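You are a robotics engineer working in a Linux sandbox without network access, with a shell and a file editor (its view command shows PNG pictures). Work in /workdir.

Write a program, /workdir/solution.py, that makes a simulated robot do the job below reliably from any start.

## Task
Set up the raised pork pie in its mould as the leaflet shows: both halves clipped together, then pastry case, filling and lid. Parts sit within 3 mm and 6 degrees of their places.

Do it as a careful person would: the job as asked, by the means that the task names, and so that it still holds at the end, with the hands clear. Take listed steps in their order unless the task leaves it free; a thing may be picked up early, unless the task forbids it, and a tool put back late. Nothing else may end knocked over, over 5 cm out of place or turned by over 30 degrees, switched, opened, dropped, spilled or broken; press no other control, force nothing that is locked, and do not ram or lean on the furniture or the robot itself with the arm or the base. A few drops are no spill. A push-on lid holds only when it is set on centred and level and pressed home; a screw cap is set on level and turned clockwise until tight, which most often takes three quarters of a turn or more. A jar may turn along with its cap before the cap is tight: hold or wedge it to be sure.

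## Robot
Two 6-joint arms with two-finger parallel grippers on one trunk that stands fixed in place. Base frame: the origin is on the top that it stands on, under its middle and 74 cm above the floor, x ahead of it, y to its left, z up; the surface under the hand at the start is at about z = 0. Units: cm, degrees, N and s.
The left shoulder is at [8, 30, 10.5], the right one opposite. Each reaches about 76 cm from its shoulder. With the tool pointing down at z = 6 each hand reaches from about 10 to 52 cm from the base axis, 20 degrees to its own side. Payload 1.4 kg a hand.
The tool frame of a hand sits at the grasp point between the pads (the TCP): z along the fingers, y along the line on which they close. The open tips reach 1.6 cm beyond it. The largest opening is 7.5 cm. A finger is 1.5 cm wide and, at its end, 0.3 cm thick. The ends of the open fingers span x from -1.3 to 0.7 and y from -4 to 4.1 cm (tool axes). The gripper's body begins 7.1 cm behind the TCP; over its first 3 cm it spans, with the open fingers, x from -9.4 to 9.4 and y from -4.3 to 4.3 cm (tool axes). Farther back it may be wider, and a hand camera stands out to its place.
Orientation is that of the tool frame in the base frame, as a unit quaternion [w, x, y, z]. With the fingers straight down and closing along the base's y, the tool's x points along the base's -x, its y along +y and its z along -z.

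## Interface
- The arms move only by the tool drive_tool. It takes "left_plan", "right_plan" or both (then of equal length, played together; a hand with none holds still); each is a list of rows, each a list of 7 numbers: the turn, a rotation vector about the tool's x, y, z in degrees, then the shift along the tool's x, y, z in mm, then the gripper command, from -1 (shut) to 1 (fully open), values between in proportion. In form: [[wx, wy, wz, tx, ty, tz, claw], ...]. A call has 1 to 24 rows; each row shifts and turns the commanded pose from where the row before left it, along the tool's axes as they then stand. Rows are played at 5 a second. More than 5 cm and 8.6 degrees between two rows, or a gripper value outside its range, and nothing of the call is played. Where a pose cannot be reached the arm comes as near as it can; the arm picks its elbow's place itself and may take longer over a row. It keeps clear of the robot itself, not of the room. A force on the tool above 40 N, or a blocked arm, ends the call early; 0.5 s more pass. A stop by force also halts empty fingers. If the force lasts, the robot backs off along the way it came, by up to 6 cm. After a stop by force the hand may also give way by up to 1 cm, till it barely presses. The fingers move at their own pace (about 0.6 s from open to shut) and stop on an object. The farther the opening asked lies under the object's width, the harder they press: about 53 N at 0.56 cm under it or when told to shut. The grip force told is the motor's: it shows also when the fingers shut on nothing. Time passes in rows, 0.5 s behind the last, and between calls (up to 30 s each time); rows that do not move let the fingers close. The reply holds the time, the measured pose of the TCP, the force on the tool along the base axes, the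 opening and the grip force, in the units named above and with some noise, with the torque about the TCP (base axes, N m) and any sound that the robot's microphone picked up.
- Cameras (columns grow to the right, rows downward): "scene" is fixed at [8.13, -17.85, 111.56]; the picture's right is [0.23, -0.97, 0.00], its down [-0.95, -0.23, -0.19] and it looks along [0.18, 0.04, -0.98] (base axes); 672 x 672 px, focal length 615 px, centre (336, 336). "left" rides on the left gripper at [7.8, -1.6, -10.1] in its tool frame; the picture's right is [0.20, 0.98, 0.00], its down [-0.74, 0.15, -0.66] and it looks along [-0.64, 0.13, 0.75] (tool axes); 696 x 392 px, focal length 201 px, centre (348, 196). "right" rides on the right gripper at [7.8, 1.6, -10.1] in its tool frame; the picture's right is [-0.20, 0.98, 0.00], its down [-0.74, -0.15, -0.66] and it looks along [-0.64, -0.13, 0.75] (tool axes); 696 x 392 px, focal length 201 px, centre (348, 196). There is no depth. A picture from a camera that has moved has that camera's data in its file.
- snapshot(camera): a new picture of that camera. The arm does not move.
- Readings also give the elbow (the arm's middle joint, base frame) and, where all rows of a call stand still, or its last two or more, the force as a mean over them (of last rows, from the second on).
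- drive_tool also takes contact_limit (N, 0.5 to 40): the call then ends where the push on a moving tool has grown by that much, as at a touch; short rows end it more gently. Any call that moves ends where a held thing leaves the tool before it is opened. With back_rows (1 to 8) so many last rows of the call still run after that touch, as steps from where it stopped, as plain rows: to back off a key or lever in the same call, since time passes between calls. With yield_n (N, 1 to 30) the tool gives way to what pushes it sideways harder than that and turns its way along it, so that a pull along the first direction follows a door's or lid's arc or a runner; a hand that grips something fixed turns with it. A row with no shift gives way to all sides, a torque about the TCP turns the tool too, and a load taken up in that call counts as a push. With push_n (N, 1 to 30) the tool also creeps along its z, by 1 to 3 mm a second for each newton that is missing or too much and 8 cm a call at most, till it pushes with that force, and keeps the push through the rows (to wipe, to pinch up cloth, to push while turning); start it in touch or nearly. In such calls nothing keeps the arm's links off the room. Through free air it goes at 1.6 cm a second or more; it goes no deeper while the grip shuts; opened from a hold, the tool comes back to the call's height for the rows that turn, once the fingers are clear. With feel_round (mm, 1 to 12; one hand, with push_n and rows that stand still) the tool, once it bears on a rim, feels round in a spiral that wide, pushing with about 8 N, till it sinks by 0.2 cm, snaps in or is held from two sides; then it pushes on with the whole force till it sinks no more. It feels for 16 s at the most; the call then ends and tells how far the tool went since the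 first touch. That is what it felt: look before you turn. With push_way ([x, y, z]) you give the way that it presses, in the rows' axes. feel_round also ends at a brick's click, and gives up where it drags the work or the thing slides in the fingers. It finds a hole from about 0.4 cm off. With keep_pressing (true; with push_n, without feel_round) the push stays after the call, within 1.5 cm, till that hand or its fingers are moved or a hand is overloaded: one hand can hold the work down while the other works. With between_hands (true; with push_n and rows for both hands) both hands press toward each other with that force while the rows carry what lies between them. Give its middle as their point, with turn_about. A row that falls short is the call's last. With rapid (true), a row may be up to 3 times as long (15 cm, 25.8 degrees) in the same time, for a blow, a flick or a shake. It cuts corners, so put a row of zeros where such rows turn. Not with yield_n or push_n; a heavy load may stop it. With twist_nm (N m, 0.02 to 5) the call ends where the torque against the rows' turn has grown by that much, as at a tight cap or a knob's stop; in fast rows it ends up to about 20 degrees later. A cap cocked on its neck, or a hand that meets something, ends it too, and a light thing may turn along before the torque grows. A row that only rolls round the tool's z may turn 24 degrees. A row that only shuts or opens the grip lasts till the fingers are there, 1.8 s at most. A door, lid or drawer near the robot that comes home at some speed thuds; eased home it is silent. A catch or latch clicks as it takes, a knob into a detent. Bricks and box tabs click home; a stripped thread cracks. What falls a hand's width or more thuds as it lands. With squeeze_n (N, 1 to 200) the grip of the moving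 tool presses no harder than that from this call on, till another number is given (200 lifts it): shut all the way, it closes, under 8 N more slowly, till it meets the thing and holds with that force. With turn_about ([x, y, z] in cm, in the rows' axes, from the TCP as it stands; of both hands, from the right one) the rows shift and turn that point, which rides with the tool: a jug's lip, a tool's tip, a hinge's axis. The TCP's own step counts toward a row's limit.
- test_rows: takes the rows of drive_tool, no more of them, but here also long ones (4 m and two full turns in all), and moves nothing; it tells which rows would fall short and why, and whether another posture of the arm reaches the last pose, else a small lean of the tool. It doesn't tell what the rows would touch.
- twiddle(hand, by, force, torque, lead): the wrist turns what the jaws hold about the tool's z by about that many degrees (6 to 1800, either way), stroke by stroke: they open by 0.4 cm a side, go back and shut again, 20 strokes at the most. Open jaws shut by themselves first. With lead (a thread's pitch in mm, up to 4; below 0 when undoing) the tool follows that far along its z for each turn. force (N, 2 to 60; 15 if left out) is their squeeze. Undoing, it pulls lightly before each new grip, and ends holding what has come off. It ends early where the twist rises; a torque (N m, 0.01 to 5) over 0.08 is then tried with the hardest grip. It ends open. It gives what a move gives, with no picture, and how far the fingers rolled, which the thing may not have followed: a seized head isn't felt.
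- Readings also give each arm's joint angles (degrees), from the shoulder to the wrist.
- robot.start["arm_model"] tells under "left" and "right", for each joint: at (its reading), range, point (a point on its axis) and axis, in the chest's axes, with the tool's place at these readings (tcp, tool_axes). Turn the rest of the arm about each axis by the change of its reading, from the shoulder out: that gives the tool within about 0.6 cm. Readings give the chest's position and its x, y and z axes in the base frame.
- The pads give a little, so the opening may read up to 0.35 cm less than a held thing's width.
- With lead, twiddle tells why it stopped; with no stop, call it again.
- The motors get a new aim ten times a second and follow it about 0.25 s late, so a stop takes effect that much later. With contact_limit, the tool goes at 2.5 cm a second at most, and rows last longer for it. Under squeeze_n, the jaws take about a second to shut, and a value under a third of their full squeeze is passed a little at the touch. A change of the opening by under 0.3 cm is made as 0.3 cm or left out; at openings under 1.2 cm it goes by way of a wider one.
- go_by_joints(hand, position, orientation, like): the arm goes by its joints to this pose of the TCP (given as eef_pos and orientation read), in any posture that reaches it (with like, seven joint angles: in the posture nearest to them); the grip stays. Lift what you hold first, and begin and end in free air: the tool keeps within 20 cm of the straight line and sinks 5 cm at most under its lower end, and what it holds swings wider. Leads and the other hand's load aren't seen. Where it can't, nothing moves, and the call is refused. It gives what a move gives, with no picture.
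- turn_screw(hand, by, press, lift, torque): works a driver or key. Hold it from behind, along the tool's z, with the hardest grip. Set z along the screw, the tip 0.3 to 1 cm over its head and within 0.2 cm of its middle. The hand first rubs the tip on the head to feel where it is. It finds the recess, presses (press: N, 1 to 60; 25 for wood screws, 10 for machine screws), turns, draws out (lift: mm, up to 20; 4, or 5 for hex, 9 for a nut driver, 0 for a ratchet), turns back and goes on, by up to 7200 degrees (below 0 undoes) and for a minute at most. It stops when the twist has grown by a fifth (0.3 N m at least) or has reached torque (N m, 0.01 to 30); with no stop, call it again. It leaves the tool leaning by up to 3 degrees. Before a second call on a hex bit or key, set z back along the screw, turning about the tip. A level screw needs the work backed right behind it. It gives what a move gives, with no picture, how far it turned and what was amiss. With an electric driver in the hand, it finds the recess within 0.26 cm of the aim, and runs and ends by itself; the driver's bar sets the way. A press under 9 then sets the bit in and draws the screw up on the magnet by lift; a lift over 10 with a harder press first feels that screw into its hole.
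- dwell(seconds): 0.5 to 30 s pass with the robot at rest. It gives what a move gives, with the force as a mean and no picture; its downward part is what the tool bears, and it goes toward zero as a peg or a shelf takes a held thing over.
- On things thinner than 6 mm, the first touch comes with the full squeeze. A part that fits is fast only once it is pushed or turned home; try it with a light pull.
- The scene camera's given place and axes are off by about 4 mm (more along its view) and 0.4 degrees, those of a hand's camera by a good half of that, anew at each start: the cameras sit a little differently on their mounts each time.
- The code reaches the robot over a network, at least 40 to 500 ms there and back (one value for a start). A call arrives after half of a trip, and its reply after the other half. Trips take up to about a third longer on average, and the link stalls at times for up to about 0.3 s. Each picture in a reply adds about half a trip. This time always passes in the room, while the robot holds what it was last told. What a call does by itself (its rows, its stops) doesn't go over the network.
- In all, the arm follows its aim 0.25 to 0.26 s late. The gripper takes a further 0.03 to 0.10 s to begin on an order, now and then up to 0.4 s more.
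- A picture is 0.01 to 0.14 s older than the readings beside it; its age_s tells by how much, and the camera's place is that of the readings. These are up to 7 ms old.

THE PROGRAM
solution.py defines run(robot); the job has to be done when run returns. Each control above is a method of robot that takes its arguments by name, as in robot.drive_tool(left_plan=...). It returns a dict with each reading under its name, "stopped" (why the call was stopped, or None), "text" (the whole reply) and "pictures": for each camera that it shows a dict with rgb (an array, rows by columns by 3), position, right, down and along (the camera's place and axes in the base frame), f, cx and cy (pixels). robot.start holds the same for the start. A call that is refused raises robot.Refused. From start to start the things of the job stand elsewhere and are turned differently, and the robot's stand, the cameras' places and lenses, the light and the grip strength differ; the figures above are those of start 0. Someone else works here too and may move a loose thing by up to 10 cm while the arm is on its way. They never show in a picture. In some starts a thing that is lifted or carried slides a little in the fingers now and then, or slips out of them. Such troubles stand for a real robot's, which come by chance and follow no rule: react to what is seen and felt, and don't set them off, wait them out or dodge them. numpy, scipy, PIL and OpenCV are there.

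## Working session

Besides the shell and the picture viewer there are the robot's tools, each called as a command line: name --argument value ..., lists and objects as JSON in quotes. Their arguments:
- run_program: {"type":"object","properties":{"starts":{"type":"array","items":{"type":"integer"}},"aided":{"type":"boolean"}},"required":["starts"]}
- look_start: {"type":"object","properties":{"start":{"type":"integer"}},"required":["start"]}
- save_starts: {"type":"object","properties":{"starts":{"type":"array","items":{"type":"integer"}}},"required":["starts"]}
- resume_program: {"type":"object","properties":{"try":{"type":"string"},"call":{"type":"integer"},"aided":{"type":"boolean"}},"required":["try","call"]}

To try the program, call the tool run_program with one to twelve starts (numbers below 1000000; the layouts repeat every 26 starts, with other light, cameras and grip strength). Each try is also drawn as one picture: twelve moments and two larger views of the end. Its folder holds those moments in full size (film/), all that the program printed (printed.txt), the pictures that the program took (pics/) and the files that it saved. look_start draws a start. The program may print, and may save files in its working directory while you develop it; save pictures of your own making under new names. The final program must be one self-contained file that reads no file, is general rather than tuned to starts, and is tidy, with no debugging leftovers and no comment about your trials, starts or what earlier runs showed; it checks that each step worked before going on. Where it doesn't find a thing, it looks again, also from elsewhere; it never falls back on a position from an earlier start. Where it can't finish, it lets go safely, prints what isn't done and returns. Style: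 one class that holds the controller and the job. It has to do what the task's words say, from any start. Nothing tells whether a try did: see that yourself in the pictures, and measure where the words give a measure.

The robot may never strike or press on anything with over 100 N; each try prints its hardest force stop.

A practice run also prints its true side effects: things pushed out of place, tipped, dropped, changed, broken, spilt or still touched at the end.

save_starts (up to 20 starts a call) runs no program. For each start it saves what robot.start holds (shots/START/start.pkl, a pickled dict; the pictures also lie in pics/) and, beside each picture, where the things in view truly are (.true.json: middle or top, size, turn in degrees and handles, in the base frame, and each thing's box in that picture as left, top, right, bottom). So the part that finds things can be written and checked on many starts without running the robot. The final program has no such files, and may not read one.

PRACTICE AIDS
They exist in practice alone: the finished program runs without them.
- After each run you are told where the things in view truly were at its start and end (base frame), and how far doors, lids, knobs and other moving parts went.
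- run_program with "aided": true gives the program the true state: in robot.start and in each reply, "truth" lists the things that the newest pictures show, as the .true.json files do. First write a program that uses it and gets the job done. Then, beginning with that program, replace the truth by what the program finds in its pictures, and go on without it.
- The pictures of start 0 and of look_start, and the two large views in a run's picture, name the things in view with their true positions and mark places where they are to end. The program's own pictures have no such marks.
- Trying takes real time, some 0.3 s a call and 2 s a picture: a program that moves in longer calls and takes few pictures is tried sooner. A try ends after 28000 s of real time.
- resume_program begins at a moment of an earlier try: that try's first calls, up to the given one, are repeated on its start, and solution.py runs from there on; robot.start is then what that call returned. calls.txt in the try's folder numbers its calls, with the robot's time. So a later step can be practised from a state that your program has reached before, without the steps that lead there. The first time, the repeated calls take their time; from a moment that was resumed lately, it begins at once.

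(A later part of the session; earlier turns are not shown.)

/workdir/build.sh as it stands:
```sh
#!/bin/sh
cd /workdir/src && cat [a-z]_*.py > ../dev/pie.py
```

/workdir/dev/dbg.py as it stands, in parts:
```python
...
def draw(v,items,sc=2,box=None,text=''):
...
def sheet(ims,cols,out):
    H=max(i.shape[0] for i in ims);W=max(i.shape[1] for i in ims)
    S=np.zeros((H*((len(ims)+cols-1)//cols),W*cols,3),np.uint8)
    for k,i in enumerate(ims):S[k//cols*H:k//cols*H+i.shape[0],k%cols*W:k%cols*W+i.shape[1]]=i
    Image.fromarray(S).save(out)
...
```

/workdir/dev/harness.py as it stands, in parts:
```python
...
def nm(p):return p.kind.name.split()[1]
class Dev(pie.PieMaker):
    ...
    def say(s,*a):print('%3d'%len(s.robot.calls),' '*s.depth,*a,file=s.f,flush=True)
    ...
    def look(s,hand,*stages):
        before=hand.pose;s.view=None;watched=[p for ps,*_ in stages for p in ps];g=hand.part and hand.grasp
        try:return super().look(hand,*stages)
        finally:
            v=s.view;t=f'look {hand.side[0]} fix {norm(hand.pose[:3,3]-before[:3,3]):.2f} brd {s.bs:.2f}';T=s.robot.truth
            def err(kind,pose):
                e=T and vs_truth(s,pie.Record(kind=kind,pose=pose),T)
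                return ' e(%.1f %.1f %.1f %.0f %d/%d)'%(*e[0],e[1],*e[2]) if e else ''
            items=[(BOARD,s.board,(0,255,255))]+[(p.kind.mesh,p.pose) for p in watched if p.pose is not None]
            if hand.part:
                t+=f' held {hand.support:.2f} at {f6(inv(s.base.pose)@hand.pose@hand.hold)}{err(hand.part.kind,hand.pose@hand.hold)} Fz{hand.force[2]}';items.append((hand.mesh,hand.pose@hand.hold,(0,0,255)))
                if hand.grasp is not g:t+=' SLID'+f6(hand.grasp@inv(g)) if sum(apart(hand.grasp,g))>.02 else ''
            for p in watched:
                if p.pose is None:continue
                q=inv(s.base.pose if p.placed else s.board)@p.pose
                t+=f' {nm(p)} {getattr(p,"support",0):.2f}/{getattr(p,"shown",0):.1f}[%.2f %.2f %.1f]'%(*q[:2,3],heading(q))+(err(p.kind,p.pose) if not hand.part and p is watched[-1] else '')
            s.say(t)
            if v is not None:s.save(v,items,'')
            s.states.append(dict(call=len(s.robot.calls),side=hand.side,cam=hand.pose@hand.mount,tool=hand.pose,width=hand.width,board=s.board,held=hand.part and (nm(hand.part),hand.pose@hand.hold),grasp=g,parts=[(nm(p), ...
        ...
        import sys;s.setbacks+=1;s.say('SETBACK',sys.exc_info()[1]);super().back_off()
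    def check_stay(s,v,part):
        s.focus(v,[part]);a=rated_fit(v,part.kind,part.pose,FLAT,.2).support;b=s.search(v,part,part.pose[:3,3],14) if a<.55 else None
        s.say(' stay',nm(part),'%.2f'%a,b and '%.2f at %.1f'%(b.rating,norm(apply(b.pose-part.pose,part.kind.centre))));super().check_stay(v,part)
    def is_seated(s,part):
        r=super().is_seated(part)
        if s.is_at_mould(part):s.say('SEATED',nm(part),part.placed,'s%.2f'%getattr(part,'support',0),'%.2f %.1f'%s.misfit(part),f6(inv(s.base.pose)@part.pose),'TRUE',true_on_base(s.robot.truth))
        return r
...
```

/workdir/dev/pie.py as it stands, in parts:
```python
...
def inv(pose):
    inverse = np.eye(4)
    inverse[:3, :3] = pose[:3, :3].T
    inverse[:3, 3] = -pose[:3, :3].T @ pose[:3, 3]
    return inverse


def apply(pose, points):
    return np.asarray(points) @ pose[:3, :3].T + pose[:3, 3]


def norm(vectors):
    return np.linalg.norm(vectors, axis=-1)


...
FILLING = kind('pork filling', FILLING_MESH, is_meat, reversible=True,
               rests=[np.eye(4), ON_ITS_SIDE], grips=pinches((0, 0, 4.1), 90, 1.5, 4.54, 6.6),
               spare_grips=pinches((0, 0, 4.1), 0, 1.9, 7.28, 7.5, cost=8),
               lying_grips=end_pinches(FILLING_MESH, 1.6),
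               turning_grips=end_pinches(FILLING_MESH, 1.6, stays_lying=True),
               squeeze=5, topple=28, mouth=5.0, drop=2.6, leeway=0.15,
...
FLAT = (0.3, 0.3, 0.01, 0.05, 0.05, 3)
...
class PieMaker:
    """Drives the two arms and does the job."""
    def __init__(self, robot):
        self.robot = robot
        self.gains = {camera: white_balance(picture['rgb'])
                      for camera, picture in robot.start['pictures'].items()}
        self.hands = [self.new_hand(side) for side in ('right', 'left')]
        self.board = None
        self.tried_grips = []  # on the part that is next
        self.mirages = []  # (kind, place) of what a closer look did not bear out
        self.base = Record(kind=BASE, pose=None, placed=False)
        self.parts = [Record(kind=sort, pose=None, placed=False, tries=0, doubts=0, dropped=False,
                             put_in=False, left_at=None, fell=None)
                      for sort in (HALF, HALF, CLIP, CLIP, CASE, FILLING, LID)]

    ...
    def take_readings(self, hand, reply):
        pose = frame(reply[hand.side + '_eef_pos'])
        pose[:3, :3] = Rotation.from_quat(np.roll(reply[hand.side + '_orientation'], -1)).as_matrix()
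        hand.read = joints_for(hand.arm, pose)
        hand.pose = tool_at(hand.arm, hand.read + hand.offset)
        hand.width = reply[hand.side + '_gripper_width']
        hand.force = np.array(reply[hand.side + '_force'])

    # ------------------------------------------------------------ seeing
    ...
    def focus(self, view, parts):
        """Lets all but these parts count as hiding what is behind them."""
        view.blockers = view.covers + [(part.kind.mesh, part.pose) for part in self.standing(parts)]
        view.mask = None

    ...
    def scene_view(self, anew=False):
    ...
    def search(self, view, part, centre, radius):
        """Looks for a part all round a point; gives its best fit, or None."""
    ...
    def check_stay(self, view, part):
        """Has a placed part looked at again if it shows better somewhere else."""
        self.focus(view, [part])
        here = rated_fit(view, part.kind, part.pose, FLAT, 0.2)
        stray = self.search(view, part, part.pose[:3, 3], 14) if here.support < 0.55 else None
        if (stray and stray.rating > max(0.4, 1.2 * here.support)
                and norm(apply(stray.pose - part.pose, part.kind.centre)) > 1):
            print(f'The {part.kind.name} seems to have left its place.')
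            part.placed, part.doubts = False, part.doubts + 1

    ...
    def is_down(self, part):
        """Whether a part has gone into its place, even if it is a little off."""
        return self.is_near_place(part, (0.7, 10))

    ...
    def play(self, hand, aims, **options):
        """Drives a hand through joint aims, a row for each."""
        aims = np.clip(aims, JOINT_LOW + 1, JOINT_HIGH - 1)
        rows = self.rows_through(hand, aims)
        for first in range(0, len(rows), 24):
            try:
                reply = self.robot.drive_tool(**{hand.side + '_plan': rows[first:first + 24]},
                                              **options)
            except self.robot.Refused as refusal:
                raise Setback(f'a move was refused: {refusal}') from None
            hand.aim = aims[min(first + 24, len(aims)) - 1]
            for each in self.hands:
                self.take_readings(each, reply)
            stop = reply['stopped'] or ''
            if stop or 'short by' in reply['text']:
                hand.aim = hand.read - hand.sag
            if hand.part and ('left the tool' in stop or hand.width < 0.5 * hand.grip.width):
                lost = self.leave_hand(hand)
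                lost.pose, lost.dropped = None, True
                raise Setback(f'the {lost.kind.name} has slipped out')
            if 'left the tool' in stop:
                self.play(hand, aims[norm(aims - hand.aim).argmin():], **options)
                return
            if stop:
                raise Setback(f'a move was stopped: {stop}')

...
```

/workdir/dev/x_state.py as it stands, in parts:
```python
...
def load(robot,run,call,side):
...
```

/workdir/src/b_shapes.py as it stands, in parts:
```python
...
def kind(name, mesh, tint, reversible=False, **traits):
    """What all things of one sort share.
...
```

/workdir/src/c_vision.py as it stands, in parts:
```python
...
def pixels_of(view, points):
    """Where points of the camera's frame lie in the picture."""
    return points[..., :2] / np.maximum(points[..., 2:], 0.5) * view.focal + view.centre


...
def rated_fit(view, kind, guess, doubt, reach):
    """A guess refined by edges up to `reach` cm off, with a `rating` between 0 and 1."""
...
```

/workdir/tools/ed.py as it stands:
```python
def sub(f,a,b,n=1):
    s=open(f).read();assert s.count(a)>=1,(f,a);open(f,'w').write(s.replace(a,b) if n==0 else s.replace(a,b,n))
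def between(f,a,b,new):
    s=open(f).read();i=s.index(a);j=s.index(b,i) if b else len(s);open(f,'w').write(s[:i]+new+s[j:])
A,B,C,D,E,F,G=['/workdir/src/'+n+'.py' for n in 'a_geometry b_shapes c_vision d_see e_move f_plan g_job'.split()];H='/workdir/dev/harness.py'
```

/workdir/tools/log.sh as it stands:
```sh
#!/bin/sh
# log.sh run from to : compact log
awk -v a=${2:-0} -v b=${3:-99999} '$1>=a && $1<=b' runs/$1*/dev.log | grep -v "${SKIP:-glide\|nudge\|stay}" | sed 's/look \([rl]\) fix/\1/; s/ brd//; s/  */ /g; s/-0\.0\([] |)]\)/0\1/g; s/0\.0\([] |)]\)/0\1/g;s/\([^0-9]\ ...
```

View /tmp/m.png

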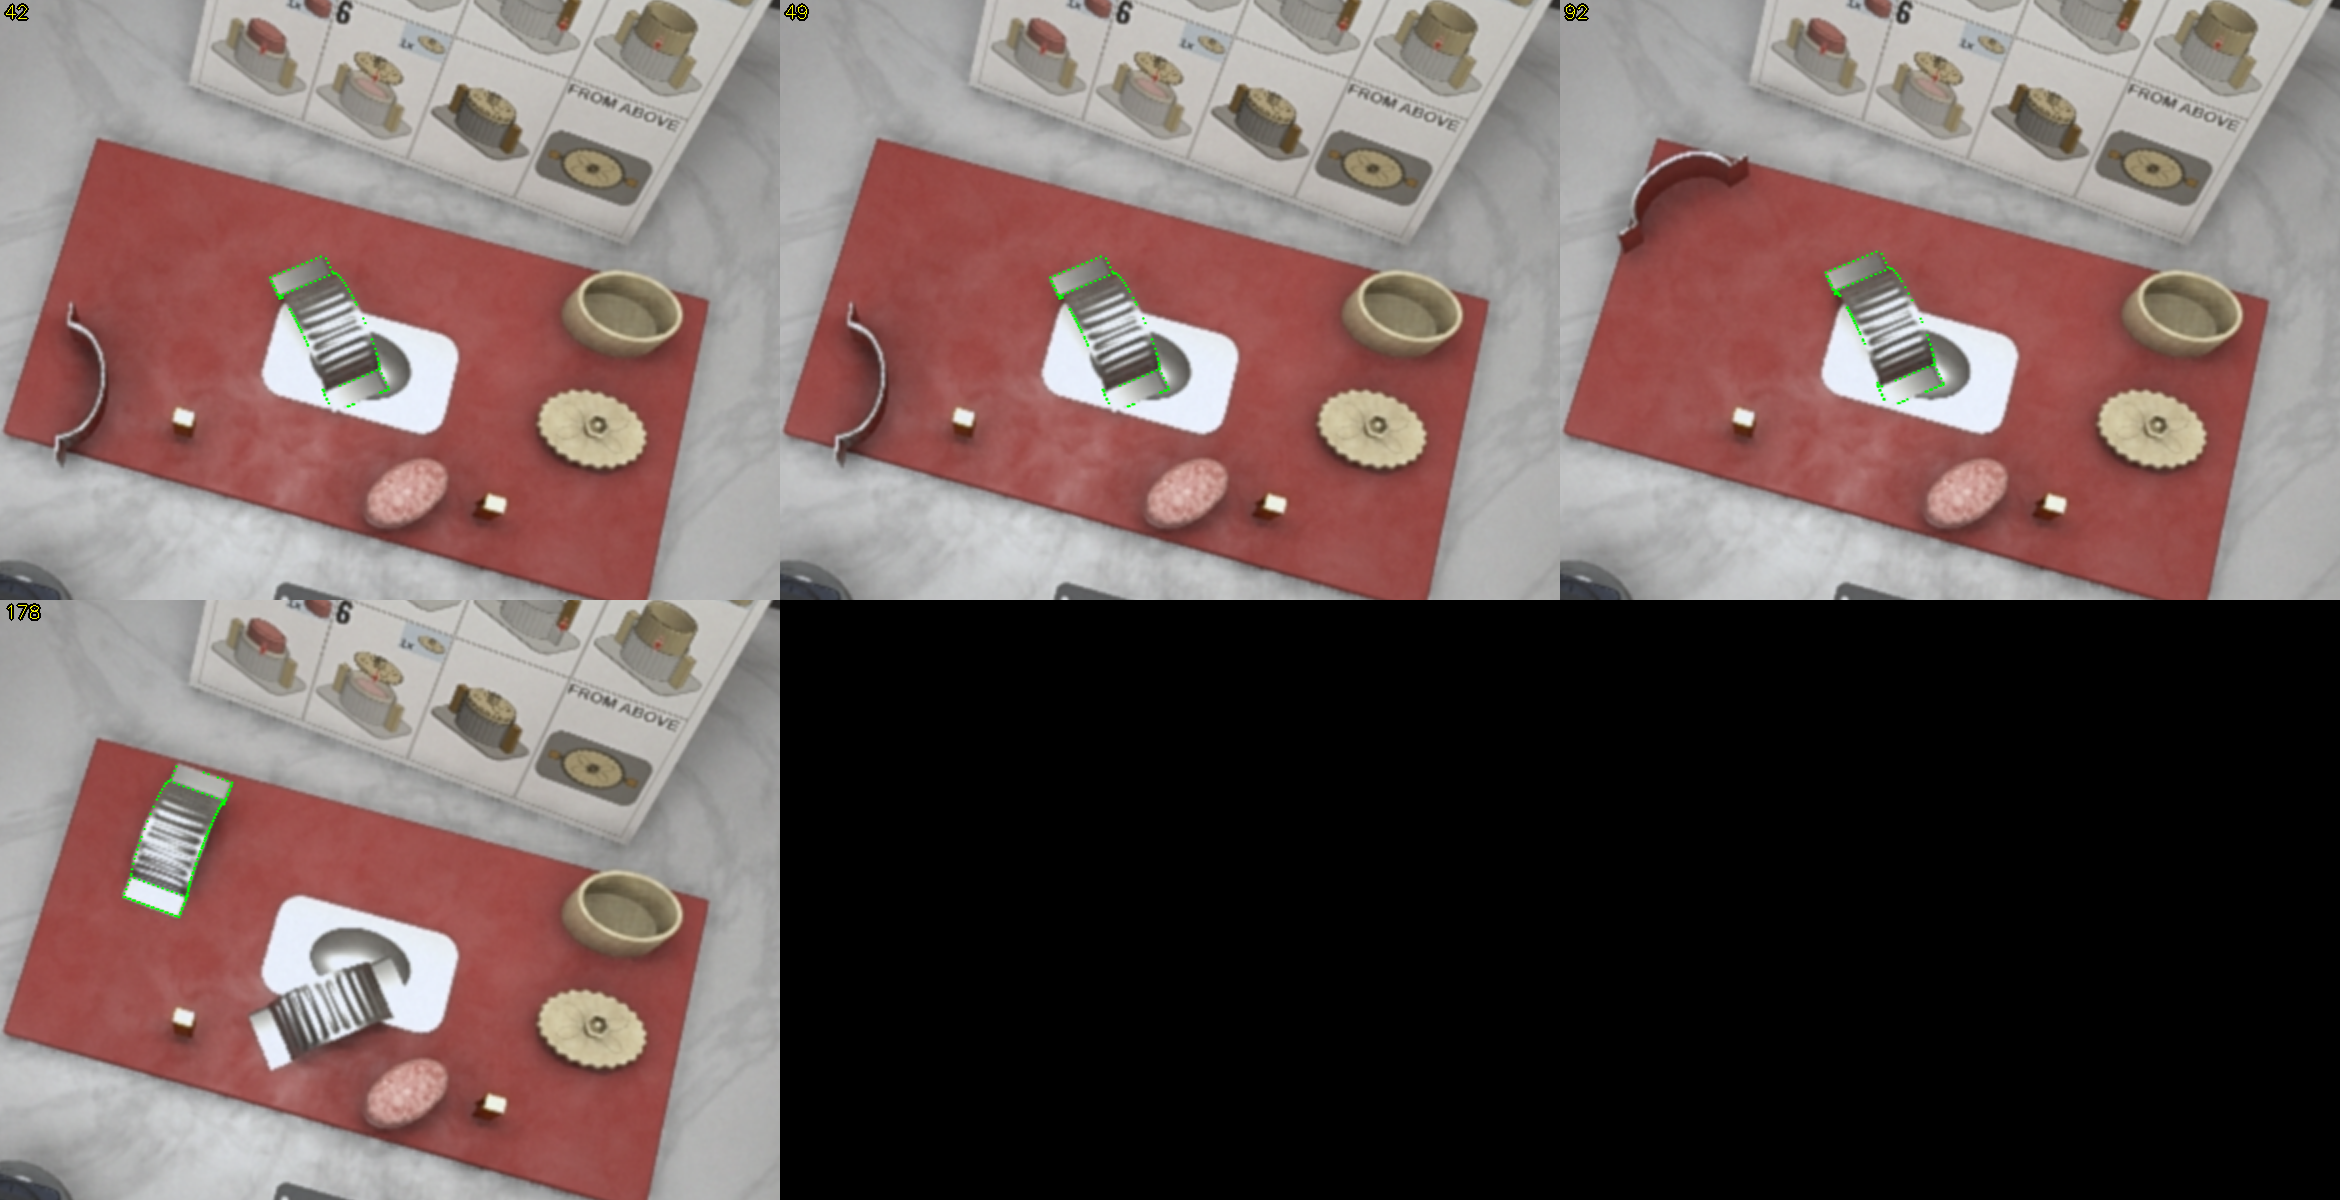

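```bash
cd /workdir; grep -h " stay " runs/047_start107/dev.log | awk '$6!=""' | awk '$5>0.39' | head; cd dev; export OMP_NUM_THREADS=1; cat > t_stay.py <<'EOF'
"""t_stay.py RUNS : check_stay on recorded scene pictures; prints alarms and near alarms"""
import sys,pickle,glob,time
from dbg import *
class Fake:
    def __init__(s,st):s.start=st
    def snapshot(s,camera):return s.r
ims=[];n=0
for d in sorted(sum([glob.glob('/workdir/runs/'+a+'*') for a in sys.argv[2:]],[])):
  st,calls=pickle.load(open(d+'/calls.pkl','rb'));states=pickle.load(open(d+'/states.pkl','rb'));log=open(d+'/dev.log').read().split('\n')
  todo_calls={}
  for l in log:
    if ' stay ' in l:todo_calls.setdefault(int(l.split()[0]),[]).append(l.split()[2])
  for c,names in todo_calls.items():
    f=Fake(st);f.r=calls[c-1][2];m=PieMaker(f);last=[x[2] for x in calls[:c] if x[0]=='drive_tool'][-1]
    for h in m.hands:m.take_readings(h,last)
    s=[s for s in states if s['call']<c][-1];m.board=s['board'];todo=list(s['parts'])
    for p in [m.base]+m.parts:
        e=next((e for e in todo if e[0]==p.kind.name.split()[1]),None)
        if e:p.pose,p.placed=e[1],e[2];todo=[x for x in todo if x is not e]
    v=m.scene_view()
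    for p in m.parts:
        if p.pose is None or not m.is_down(p) or p.kind is FILLING:continue
        m.focus(v,[p]);a=rated_fit(v,p.kind,p.pose,FLAT,.2);b=m.search(v,p,p.pose[:3,3],14) if a.support<.55 else None;n+=1
        if b and b.rating>max(.33,1.05*a.support) and norm(apply(b.pose-p.pose,p.kind.centre))>1:
            t='%s %d %s here %.2f/%.1f stray %.2f at %.1f'%(d[-8:],c,p.kind.name[6:],a.support,a.shown,b.rating,norm(apply(b.pose-p.pose,p.kind.centre)));print(t,flush=True)
            q=pixels_of(v,apply(inv(v.pose),m.base.pose[:3,3]));v.mask=None;ims.append(draw(v,[(p.kind.mesh,b.pose)],2,(max(q[0]-110,0),q[1]-90,min(q[0]+110,672),q[1]+90),t[3:]))
print(n,'checks')
if ims:sheet(ims[:12],4,sys.argv[1])
EOF
(python3 t_stay.py /tmp/s1.png 047_start10 047_start114 047_start116 > /tmp/s1.txt 2>&1 &) ; timeout 560 python3 t_stay.py /tmp/s2.png 047_start117 047_start118 047_start12 047_start13 > /tmp/s2.txt 2>&1; cat /tmp/s1.txt /tmp/s2.txt
```

```text
208   stay half 0.36 0.43 at 20.7
216   stay half 0.27 0.43 at 16.6
258   stay half 0.28 0.41 at 16.9
start107 208 half here 0.40/0.1 stray 0.43 at 20.7
start107 216 half here 0.30/0.1 stray 0.43 at 16.6
start107 224 half here 0.32/0.1 stray 0.35 at 23.3
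start107 258 half here 0.28/0.1 stray 0.41 at 16.9
start107 266 half here 0.28/0.1 stray 0.43 at 20.8
158 checks
```

View /workdir/runs/047_start107/ov/216.jpg

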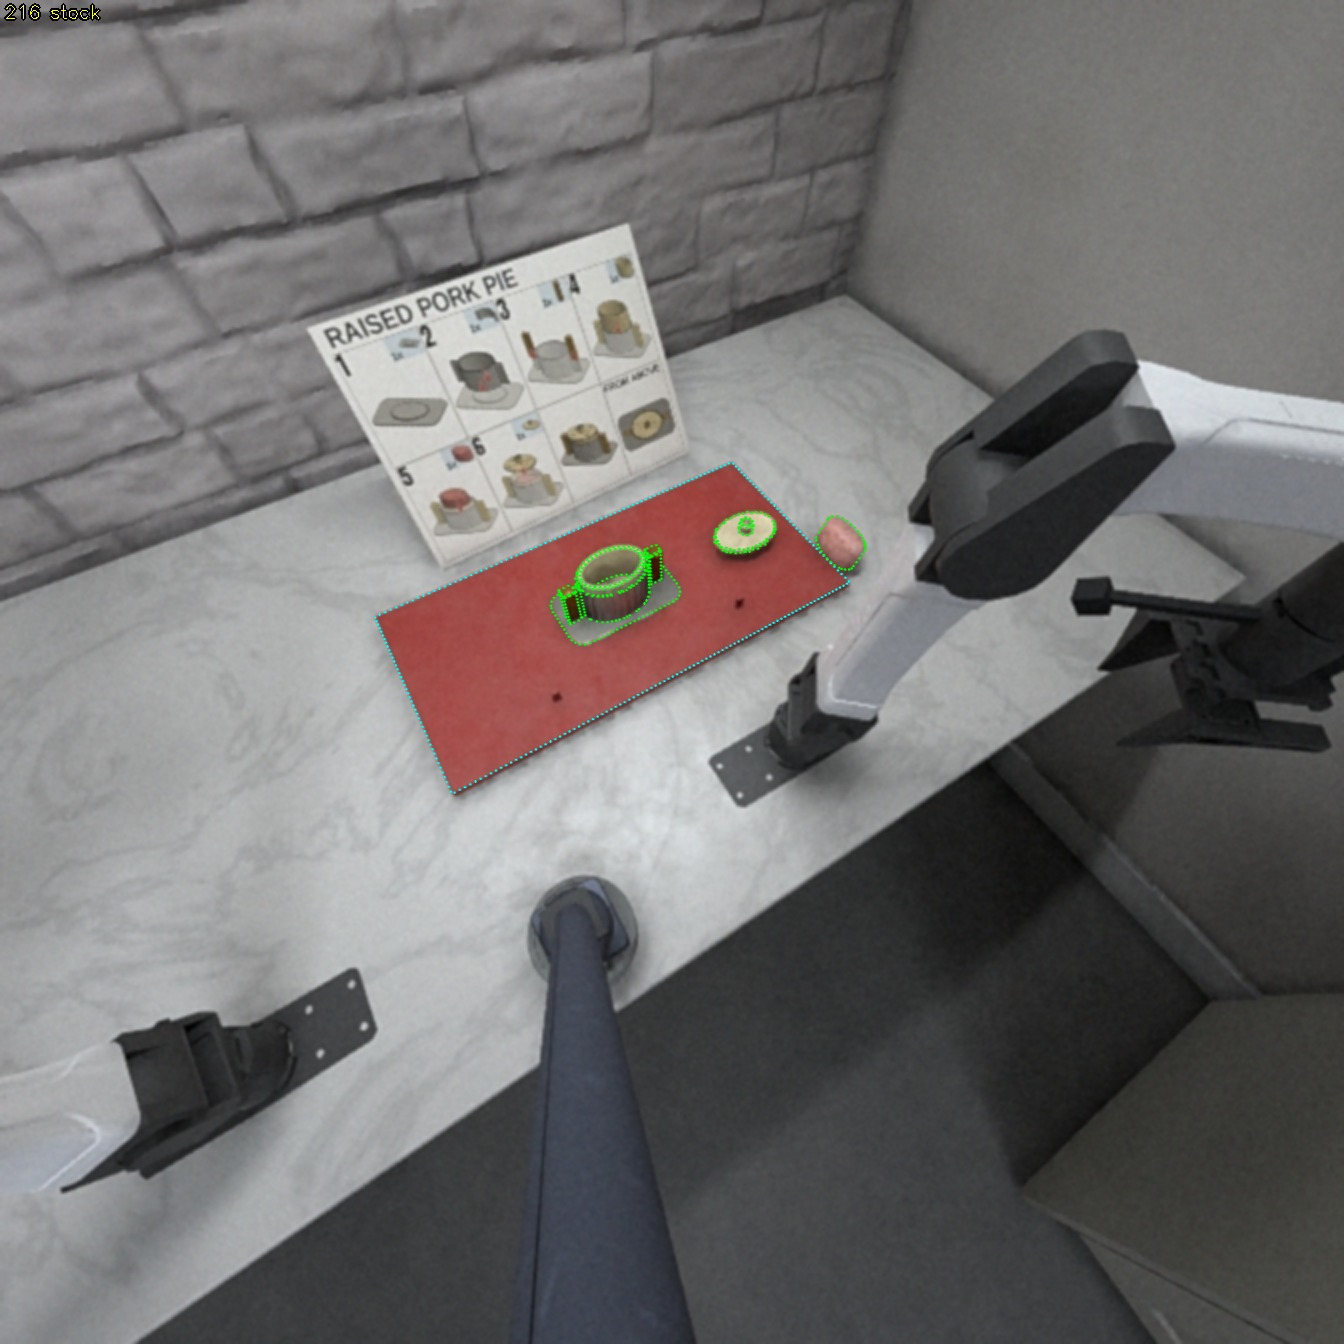

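```bash
cd /workdir; cat /tmp/s1.txt; W=170 SKIP="glide\|nudge" tools/log.sh 047_start107 208 275 | grep -v " r \.\|stay \(clip\|case\)" | cut -c1-150
```

```text
start107 208 half here 0.40/0.1 stray 0.43 at 20.7
start107 216 half here 0.30/0.1 stray 0.43 at 16.6
start107 224 half here 0.32/0.1 stray 0.35 at 23.3
start107 258 half here 0.28/0.1 stray 0.41 at 16.9
start107 266 half here 0.28/0.1 stray 0.43 at 20.8
start107 295 half here 0.27/0.1 stray 0.44 at 16.9
208 stay half .36 .43 at 20.7
208 stay half .59 None
208 stock
208 take clip right 1.1 [-.61 .00 5.38|0 -10 0] TRUE-UP [ 29. 10. 105. 60. -9. -61.]
212 inspect clip .73 [-6.15 -.06 1.79|0 0 -179.3] e(.1 .1 0 0 0/0)
212 SEATED clip True s.63 .04 .3 [-6.18 -.04 .30|0 0 -179.7] TRUE hal(-.1 -.05 0 1/0) hal(-.1 -.05 0 1/0) cli(-.15 0 0 1/0) cli(.05 -.1 0 0/0) cas(0 0
216 stay half .27 .43 at 16.6
216 stay half .58 None
216 stock
216 take half right 1.1 [.68 3.20 4.58|15.7 0 179.3] TRUE-UP [ 16. 12. 104. 61. -10. -74.]
220 inspect half .73 [-.02 -.04 1.79|0 0 1.0] e(.1 -.1 0 -0 0/0)
220 SEATED half True s.63 .05 .9 [-.02 .00 .30|0 0 .9] TRUE hal(-.1 -.05 0 1/0) hal(-.1 -.05 0 1/0) cli(-.15 0 0 1/0) cli(.05 -.1 0 0/0) cas(0 0 0 0/0
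224 stay half .34 .35 at 23.4
224 stay half .59 None
224 stock
224 take filling right 2.1 [.49 -.00 4.20|31.3 0 177.3] aside [-60. 21. 101. 66. -29. -50.]
227 inspect filling .52 [29.32 -8.27 .79|-21.3 21.4 -94.7] e(.1 .1 -.1 1 27/25)
227 take filling right 2.5 [.49 -.00 4.20|31.3 0 177.3] aside [-61. 23. 98. 69. -30. -52.]
235 fingers 0 -> 4.38 7.2 N
238 SETBACK the pork filling has slipped out
239 fingers 4.65 -> 4.64 .1 N
243 stay half .29 .29 at 19.6
243 stay half .57 None
243 stock
243 take filling right 2.5 [.54 -.00 4.18|15.7 0 179.3] [-49. 10. 112. 51. -7. -41.]
246 inspect filling .61 [31.66 -7.97 -.00|0 0 -95.0] e(.1 0 -.1 -1 0/0)
246 take filling right 2.5 [.54 -.00 4.18|15.7 0 179.3] [-48. 10. 111. 51. -7. -43.]
252 fingers 0 -> 4.38 7.9 N
253 SETBACK the pork filling has slipped out
254 fingers 4.27 -> 4.29 0 N
258 stay half .28 .41 at 16.9
258 stay half .59 None
258 stock half off [ 3. -. -.] 180 (0, 0)
258 take half right 1.1 [.68 3.20 4.58|15.7 0 179.3] TRUE-UP [ 16. 12. 104. 61. -10. -75.]
262 inspect half .71 [-.03 .02 1.79|0 0 -.1] e(.1 -.1 0 -1 0/0)
262 SEATED half True s.61 .08 .2 [-.03 .07 .30|0 0 -.2] TRUE hal(-.1 -.05 0 1/0) hal(-.1 -.05 0 1/0) cli(-.15 0 0 1/0) cli(.05 -.1 0 0/0) cas(0 0 0 0/
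266 stay half .58 None
266 stock
266 take filling right 2.5 [.54 -.00 4.18|15.7 0 179.3] [-49. 10. 112. 51. -7. -42.]
269 inspect filling .59 [31.50 -8.17 .00|0 0 -94.2] e(0 0 0 -1 0/0)
269 take filling right 2.5 [.54 -.00 4.18|15.7 0 179.3] [-49. 10. 112. 51. -7. -44.]
275 fingers 0 -> 4.44 3.7 N
```

```bash
cd /workdir; PYTHONPATH=tools python3 - <<'EOF'
from ed import *
sub(D,'''        stray = self.search(view, part, part.pose[:3, 3], 14) if here.support < 0.55 else None
        if (stray and''','''        if here.support > 0.55 or here.shown < 0.18:
            return
        stray = self.search(view, part, part.pose[:3, 3], 14)
        if (stray and''')
sub(D,'''tries=0, doubts=0, dropped=False,
                             put_in=False, left_at=None, fell=None)''','''tries=0, doubts=0, put_in=False,
                             left_at=None, fell=None)''')
sub(D,"        hand.force = np.array(reply[hand.side + '_force'])\n","")
sub(E,'''                lost.pose, lost.dropped = None, True
''','''                lost.pose = None
''')
sub(H,"Fz{hand.force[2]}","Fz{s.robot.last[hand.side+\"_force\"][2]}")
between(H,"    def check_stay(","    def is_seated(","""    def check_stay(s,v,part):
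        super().check_stay(v,part)
        if not part.placed:s.say('DOUBT stay',nm(part))
""")
EOF
grep -n "dropped\|\.force" src/*.py dev/harness.py; ./build.sh; awk 'length>100{print FILENAME":"FNR": "length": "$0}' src/*.py | cut -c1-160
```

```text
src/b_shapes.py:146: 101:         return np.where(np.arange(48)[:, None] % 2, oval(4.32, 2.92, z, 48), oval(4.59, 3.19, z, 48))
src/b_shapes.py:150: 102:                  [oval(r, r, z, 6) for r, z in [(0.97, 1.3), (0.97, 2.8), (0.64, 2.8), (0.64, 1.31)]],
src/b_shapes.py:186: 101:     """How much nearer the gripper's body and its camera may come to the arm's upper link or foot."""
src/b_shapes.py:309: 101:             lying_grips=[grip for grip in clip_sides(4.5, (-37, -32), False) if grip.pose[2, 2] < 0],
src/c_vision.py:159: 101:         strays = [inv(mover.pivot) @ mover.pose @ inv(mover.guess) @ mover.pivot for mover in movers]
src/c_vision.py:245: 104:                 points, normals = edge_normals(view, pose, *outline(view, kind.mesh, pose, 0.6 * scale))
src/d_see.py:27: 104: NEAR, FAR, EXACT = (3, 2, 1.5, 1, 1, 1), (8, 6, 4, 3, 2, 1.5, 1, 1, 1), (1.5, 1, 1)  # edge searches, px
src/d_see.py:68: 101:         pose[:3, :3] = Rotation.from_quat(np.roll(reply[hand.side + '_orientation'], -1)).as_matrix()
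src/d_see.py:81: 101:         heights += REST * (norm(apply(inv(self.board @ LID_REST), points)[..., :2] / (3.6, 2.2)) < 1)
src/d_see.py:97: 101:             covers += self.arm_covers(hand, hand.read + hand.offset)[:3 if hand is looking else None]
src/d_see.py:130: 101:         guesses = [frame((*centre, 0), (0, 0, angle + turn)) @ shift(x=x, y=y) for turn in (0, -4, 4)
src/d_see.py:337: 106:         if unsure > 0.5 and self.base.pose is not None and norm((hand.pose - self.base.pose)[:2, 3]) < 11:
src/d_see.py:382: 101:             hand.mesh = squashed(sort.mesh, hand.grasp[1, :3], (hand.width + 0.08) / hand.grip.width)
src/d_see.py:402: 101:         twists = [dict(twist=sign * turn) for turn in np.diag(sort.play[3:]) for sign in (1.3, -1.3)]
src/d_see.py:427: 101:         """The best fit of a part that is in its place, where it is half hidden, or perched above."""
src/d_see.py:432: 101:             return max(fits, key=lambda found: found.support * found.tinted * min(found.shown, 0.35))
src/d_see.py:434: 101:         starts = [place @ shift(x, y) for x, y in ((0, 0), (0.3, 0), (-0.3, 0), (0, 0.3), (0, -0.3))]
src/d_see.py:442: 101:         perched = best([part.pose] + [shift(z=up) @ down.pose for up in (0.7, 1.5, 2.5)], LOOSE, 0.4)
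src/d_see.py:475: 101:                            - apply(other, CLIP.mesh.corners)[:, 2].min()) @ other for other in poses]
src/e_move.py:52: 101:             telling = (np.abs(way) > 0.95) & (aims[-1] > JOINT_LOW + 1) & (aims[-1] < JOINT_HIGH - 1)
src/e_move.py:97: 103:         return 10 * np.stack([self.misses(hand, pose, tool_at(hand.arm, joints + 0.1 * one), tolerance)
src/e_move.py:224: 103:                         least = min(least, self.load_clearance(hand.mesh, pose @ hand.hold, obstacles))
src/f_plan.py:114: 104:             release[2, 3] += spot[2] + 0.2 * by_its_ends - apply(release, sort.mesh.corners)[:, 2].min()
src/g_job.py:94: 102:         self.glide(hand, within_reach(hand.arm, shift(z=0.7) @ release @ inv(hand.hold), 0), pace=0.6)
src/g_job.py:105: 106:         part.pose = self.at_rest(part.kind, levelled(part.pose, 0) if tilt(part.pose) < 45 else part.pose)
src/g_job.py:123: 101:             flanges = apply(inv(tool() @ hand.hold) @ hand.pose @ hand.hold, [(6, 0, 0), (-6, 0, 0)])
src/g_job.py:222: 103:             x, y = max(((inv(self.base.pose) @ one.pose)[:2, 3] for one in [part, *self.placed(CASE)]),
```

```bash
cd /workdir && wc -l src/*.py && cat build.sh && cat dev/inject.json && ls runs | tail -15
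```

```text
   214 src/a_geometry.py
   331 src/b_shapes.py
   278 src/c_vision.py
   510 src/d_see.py
   282 src/e_move.py
   226 src/f_plan.py
   442 src/g_job.py
  2283 total
#!/bin/sh
cd /workdir/src && cat [a-z]_*.py > ../dev/pie.py
{}
043_start1004
043_start1016
044_start110
045_start110
046_start110
047_start106
047_start107
047_start109
047_start114
047_start116
047_start117
047_start118
047_start120
047_start136
047_start138
```

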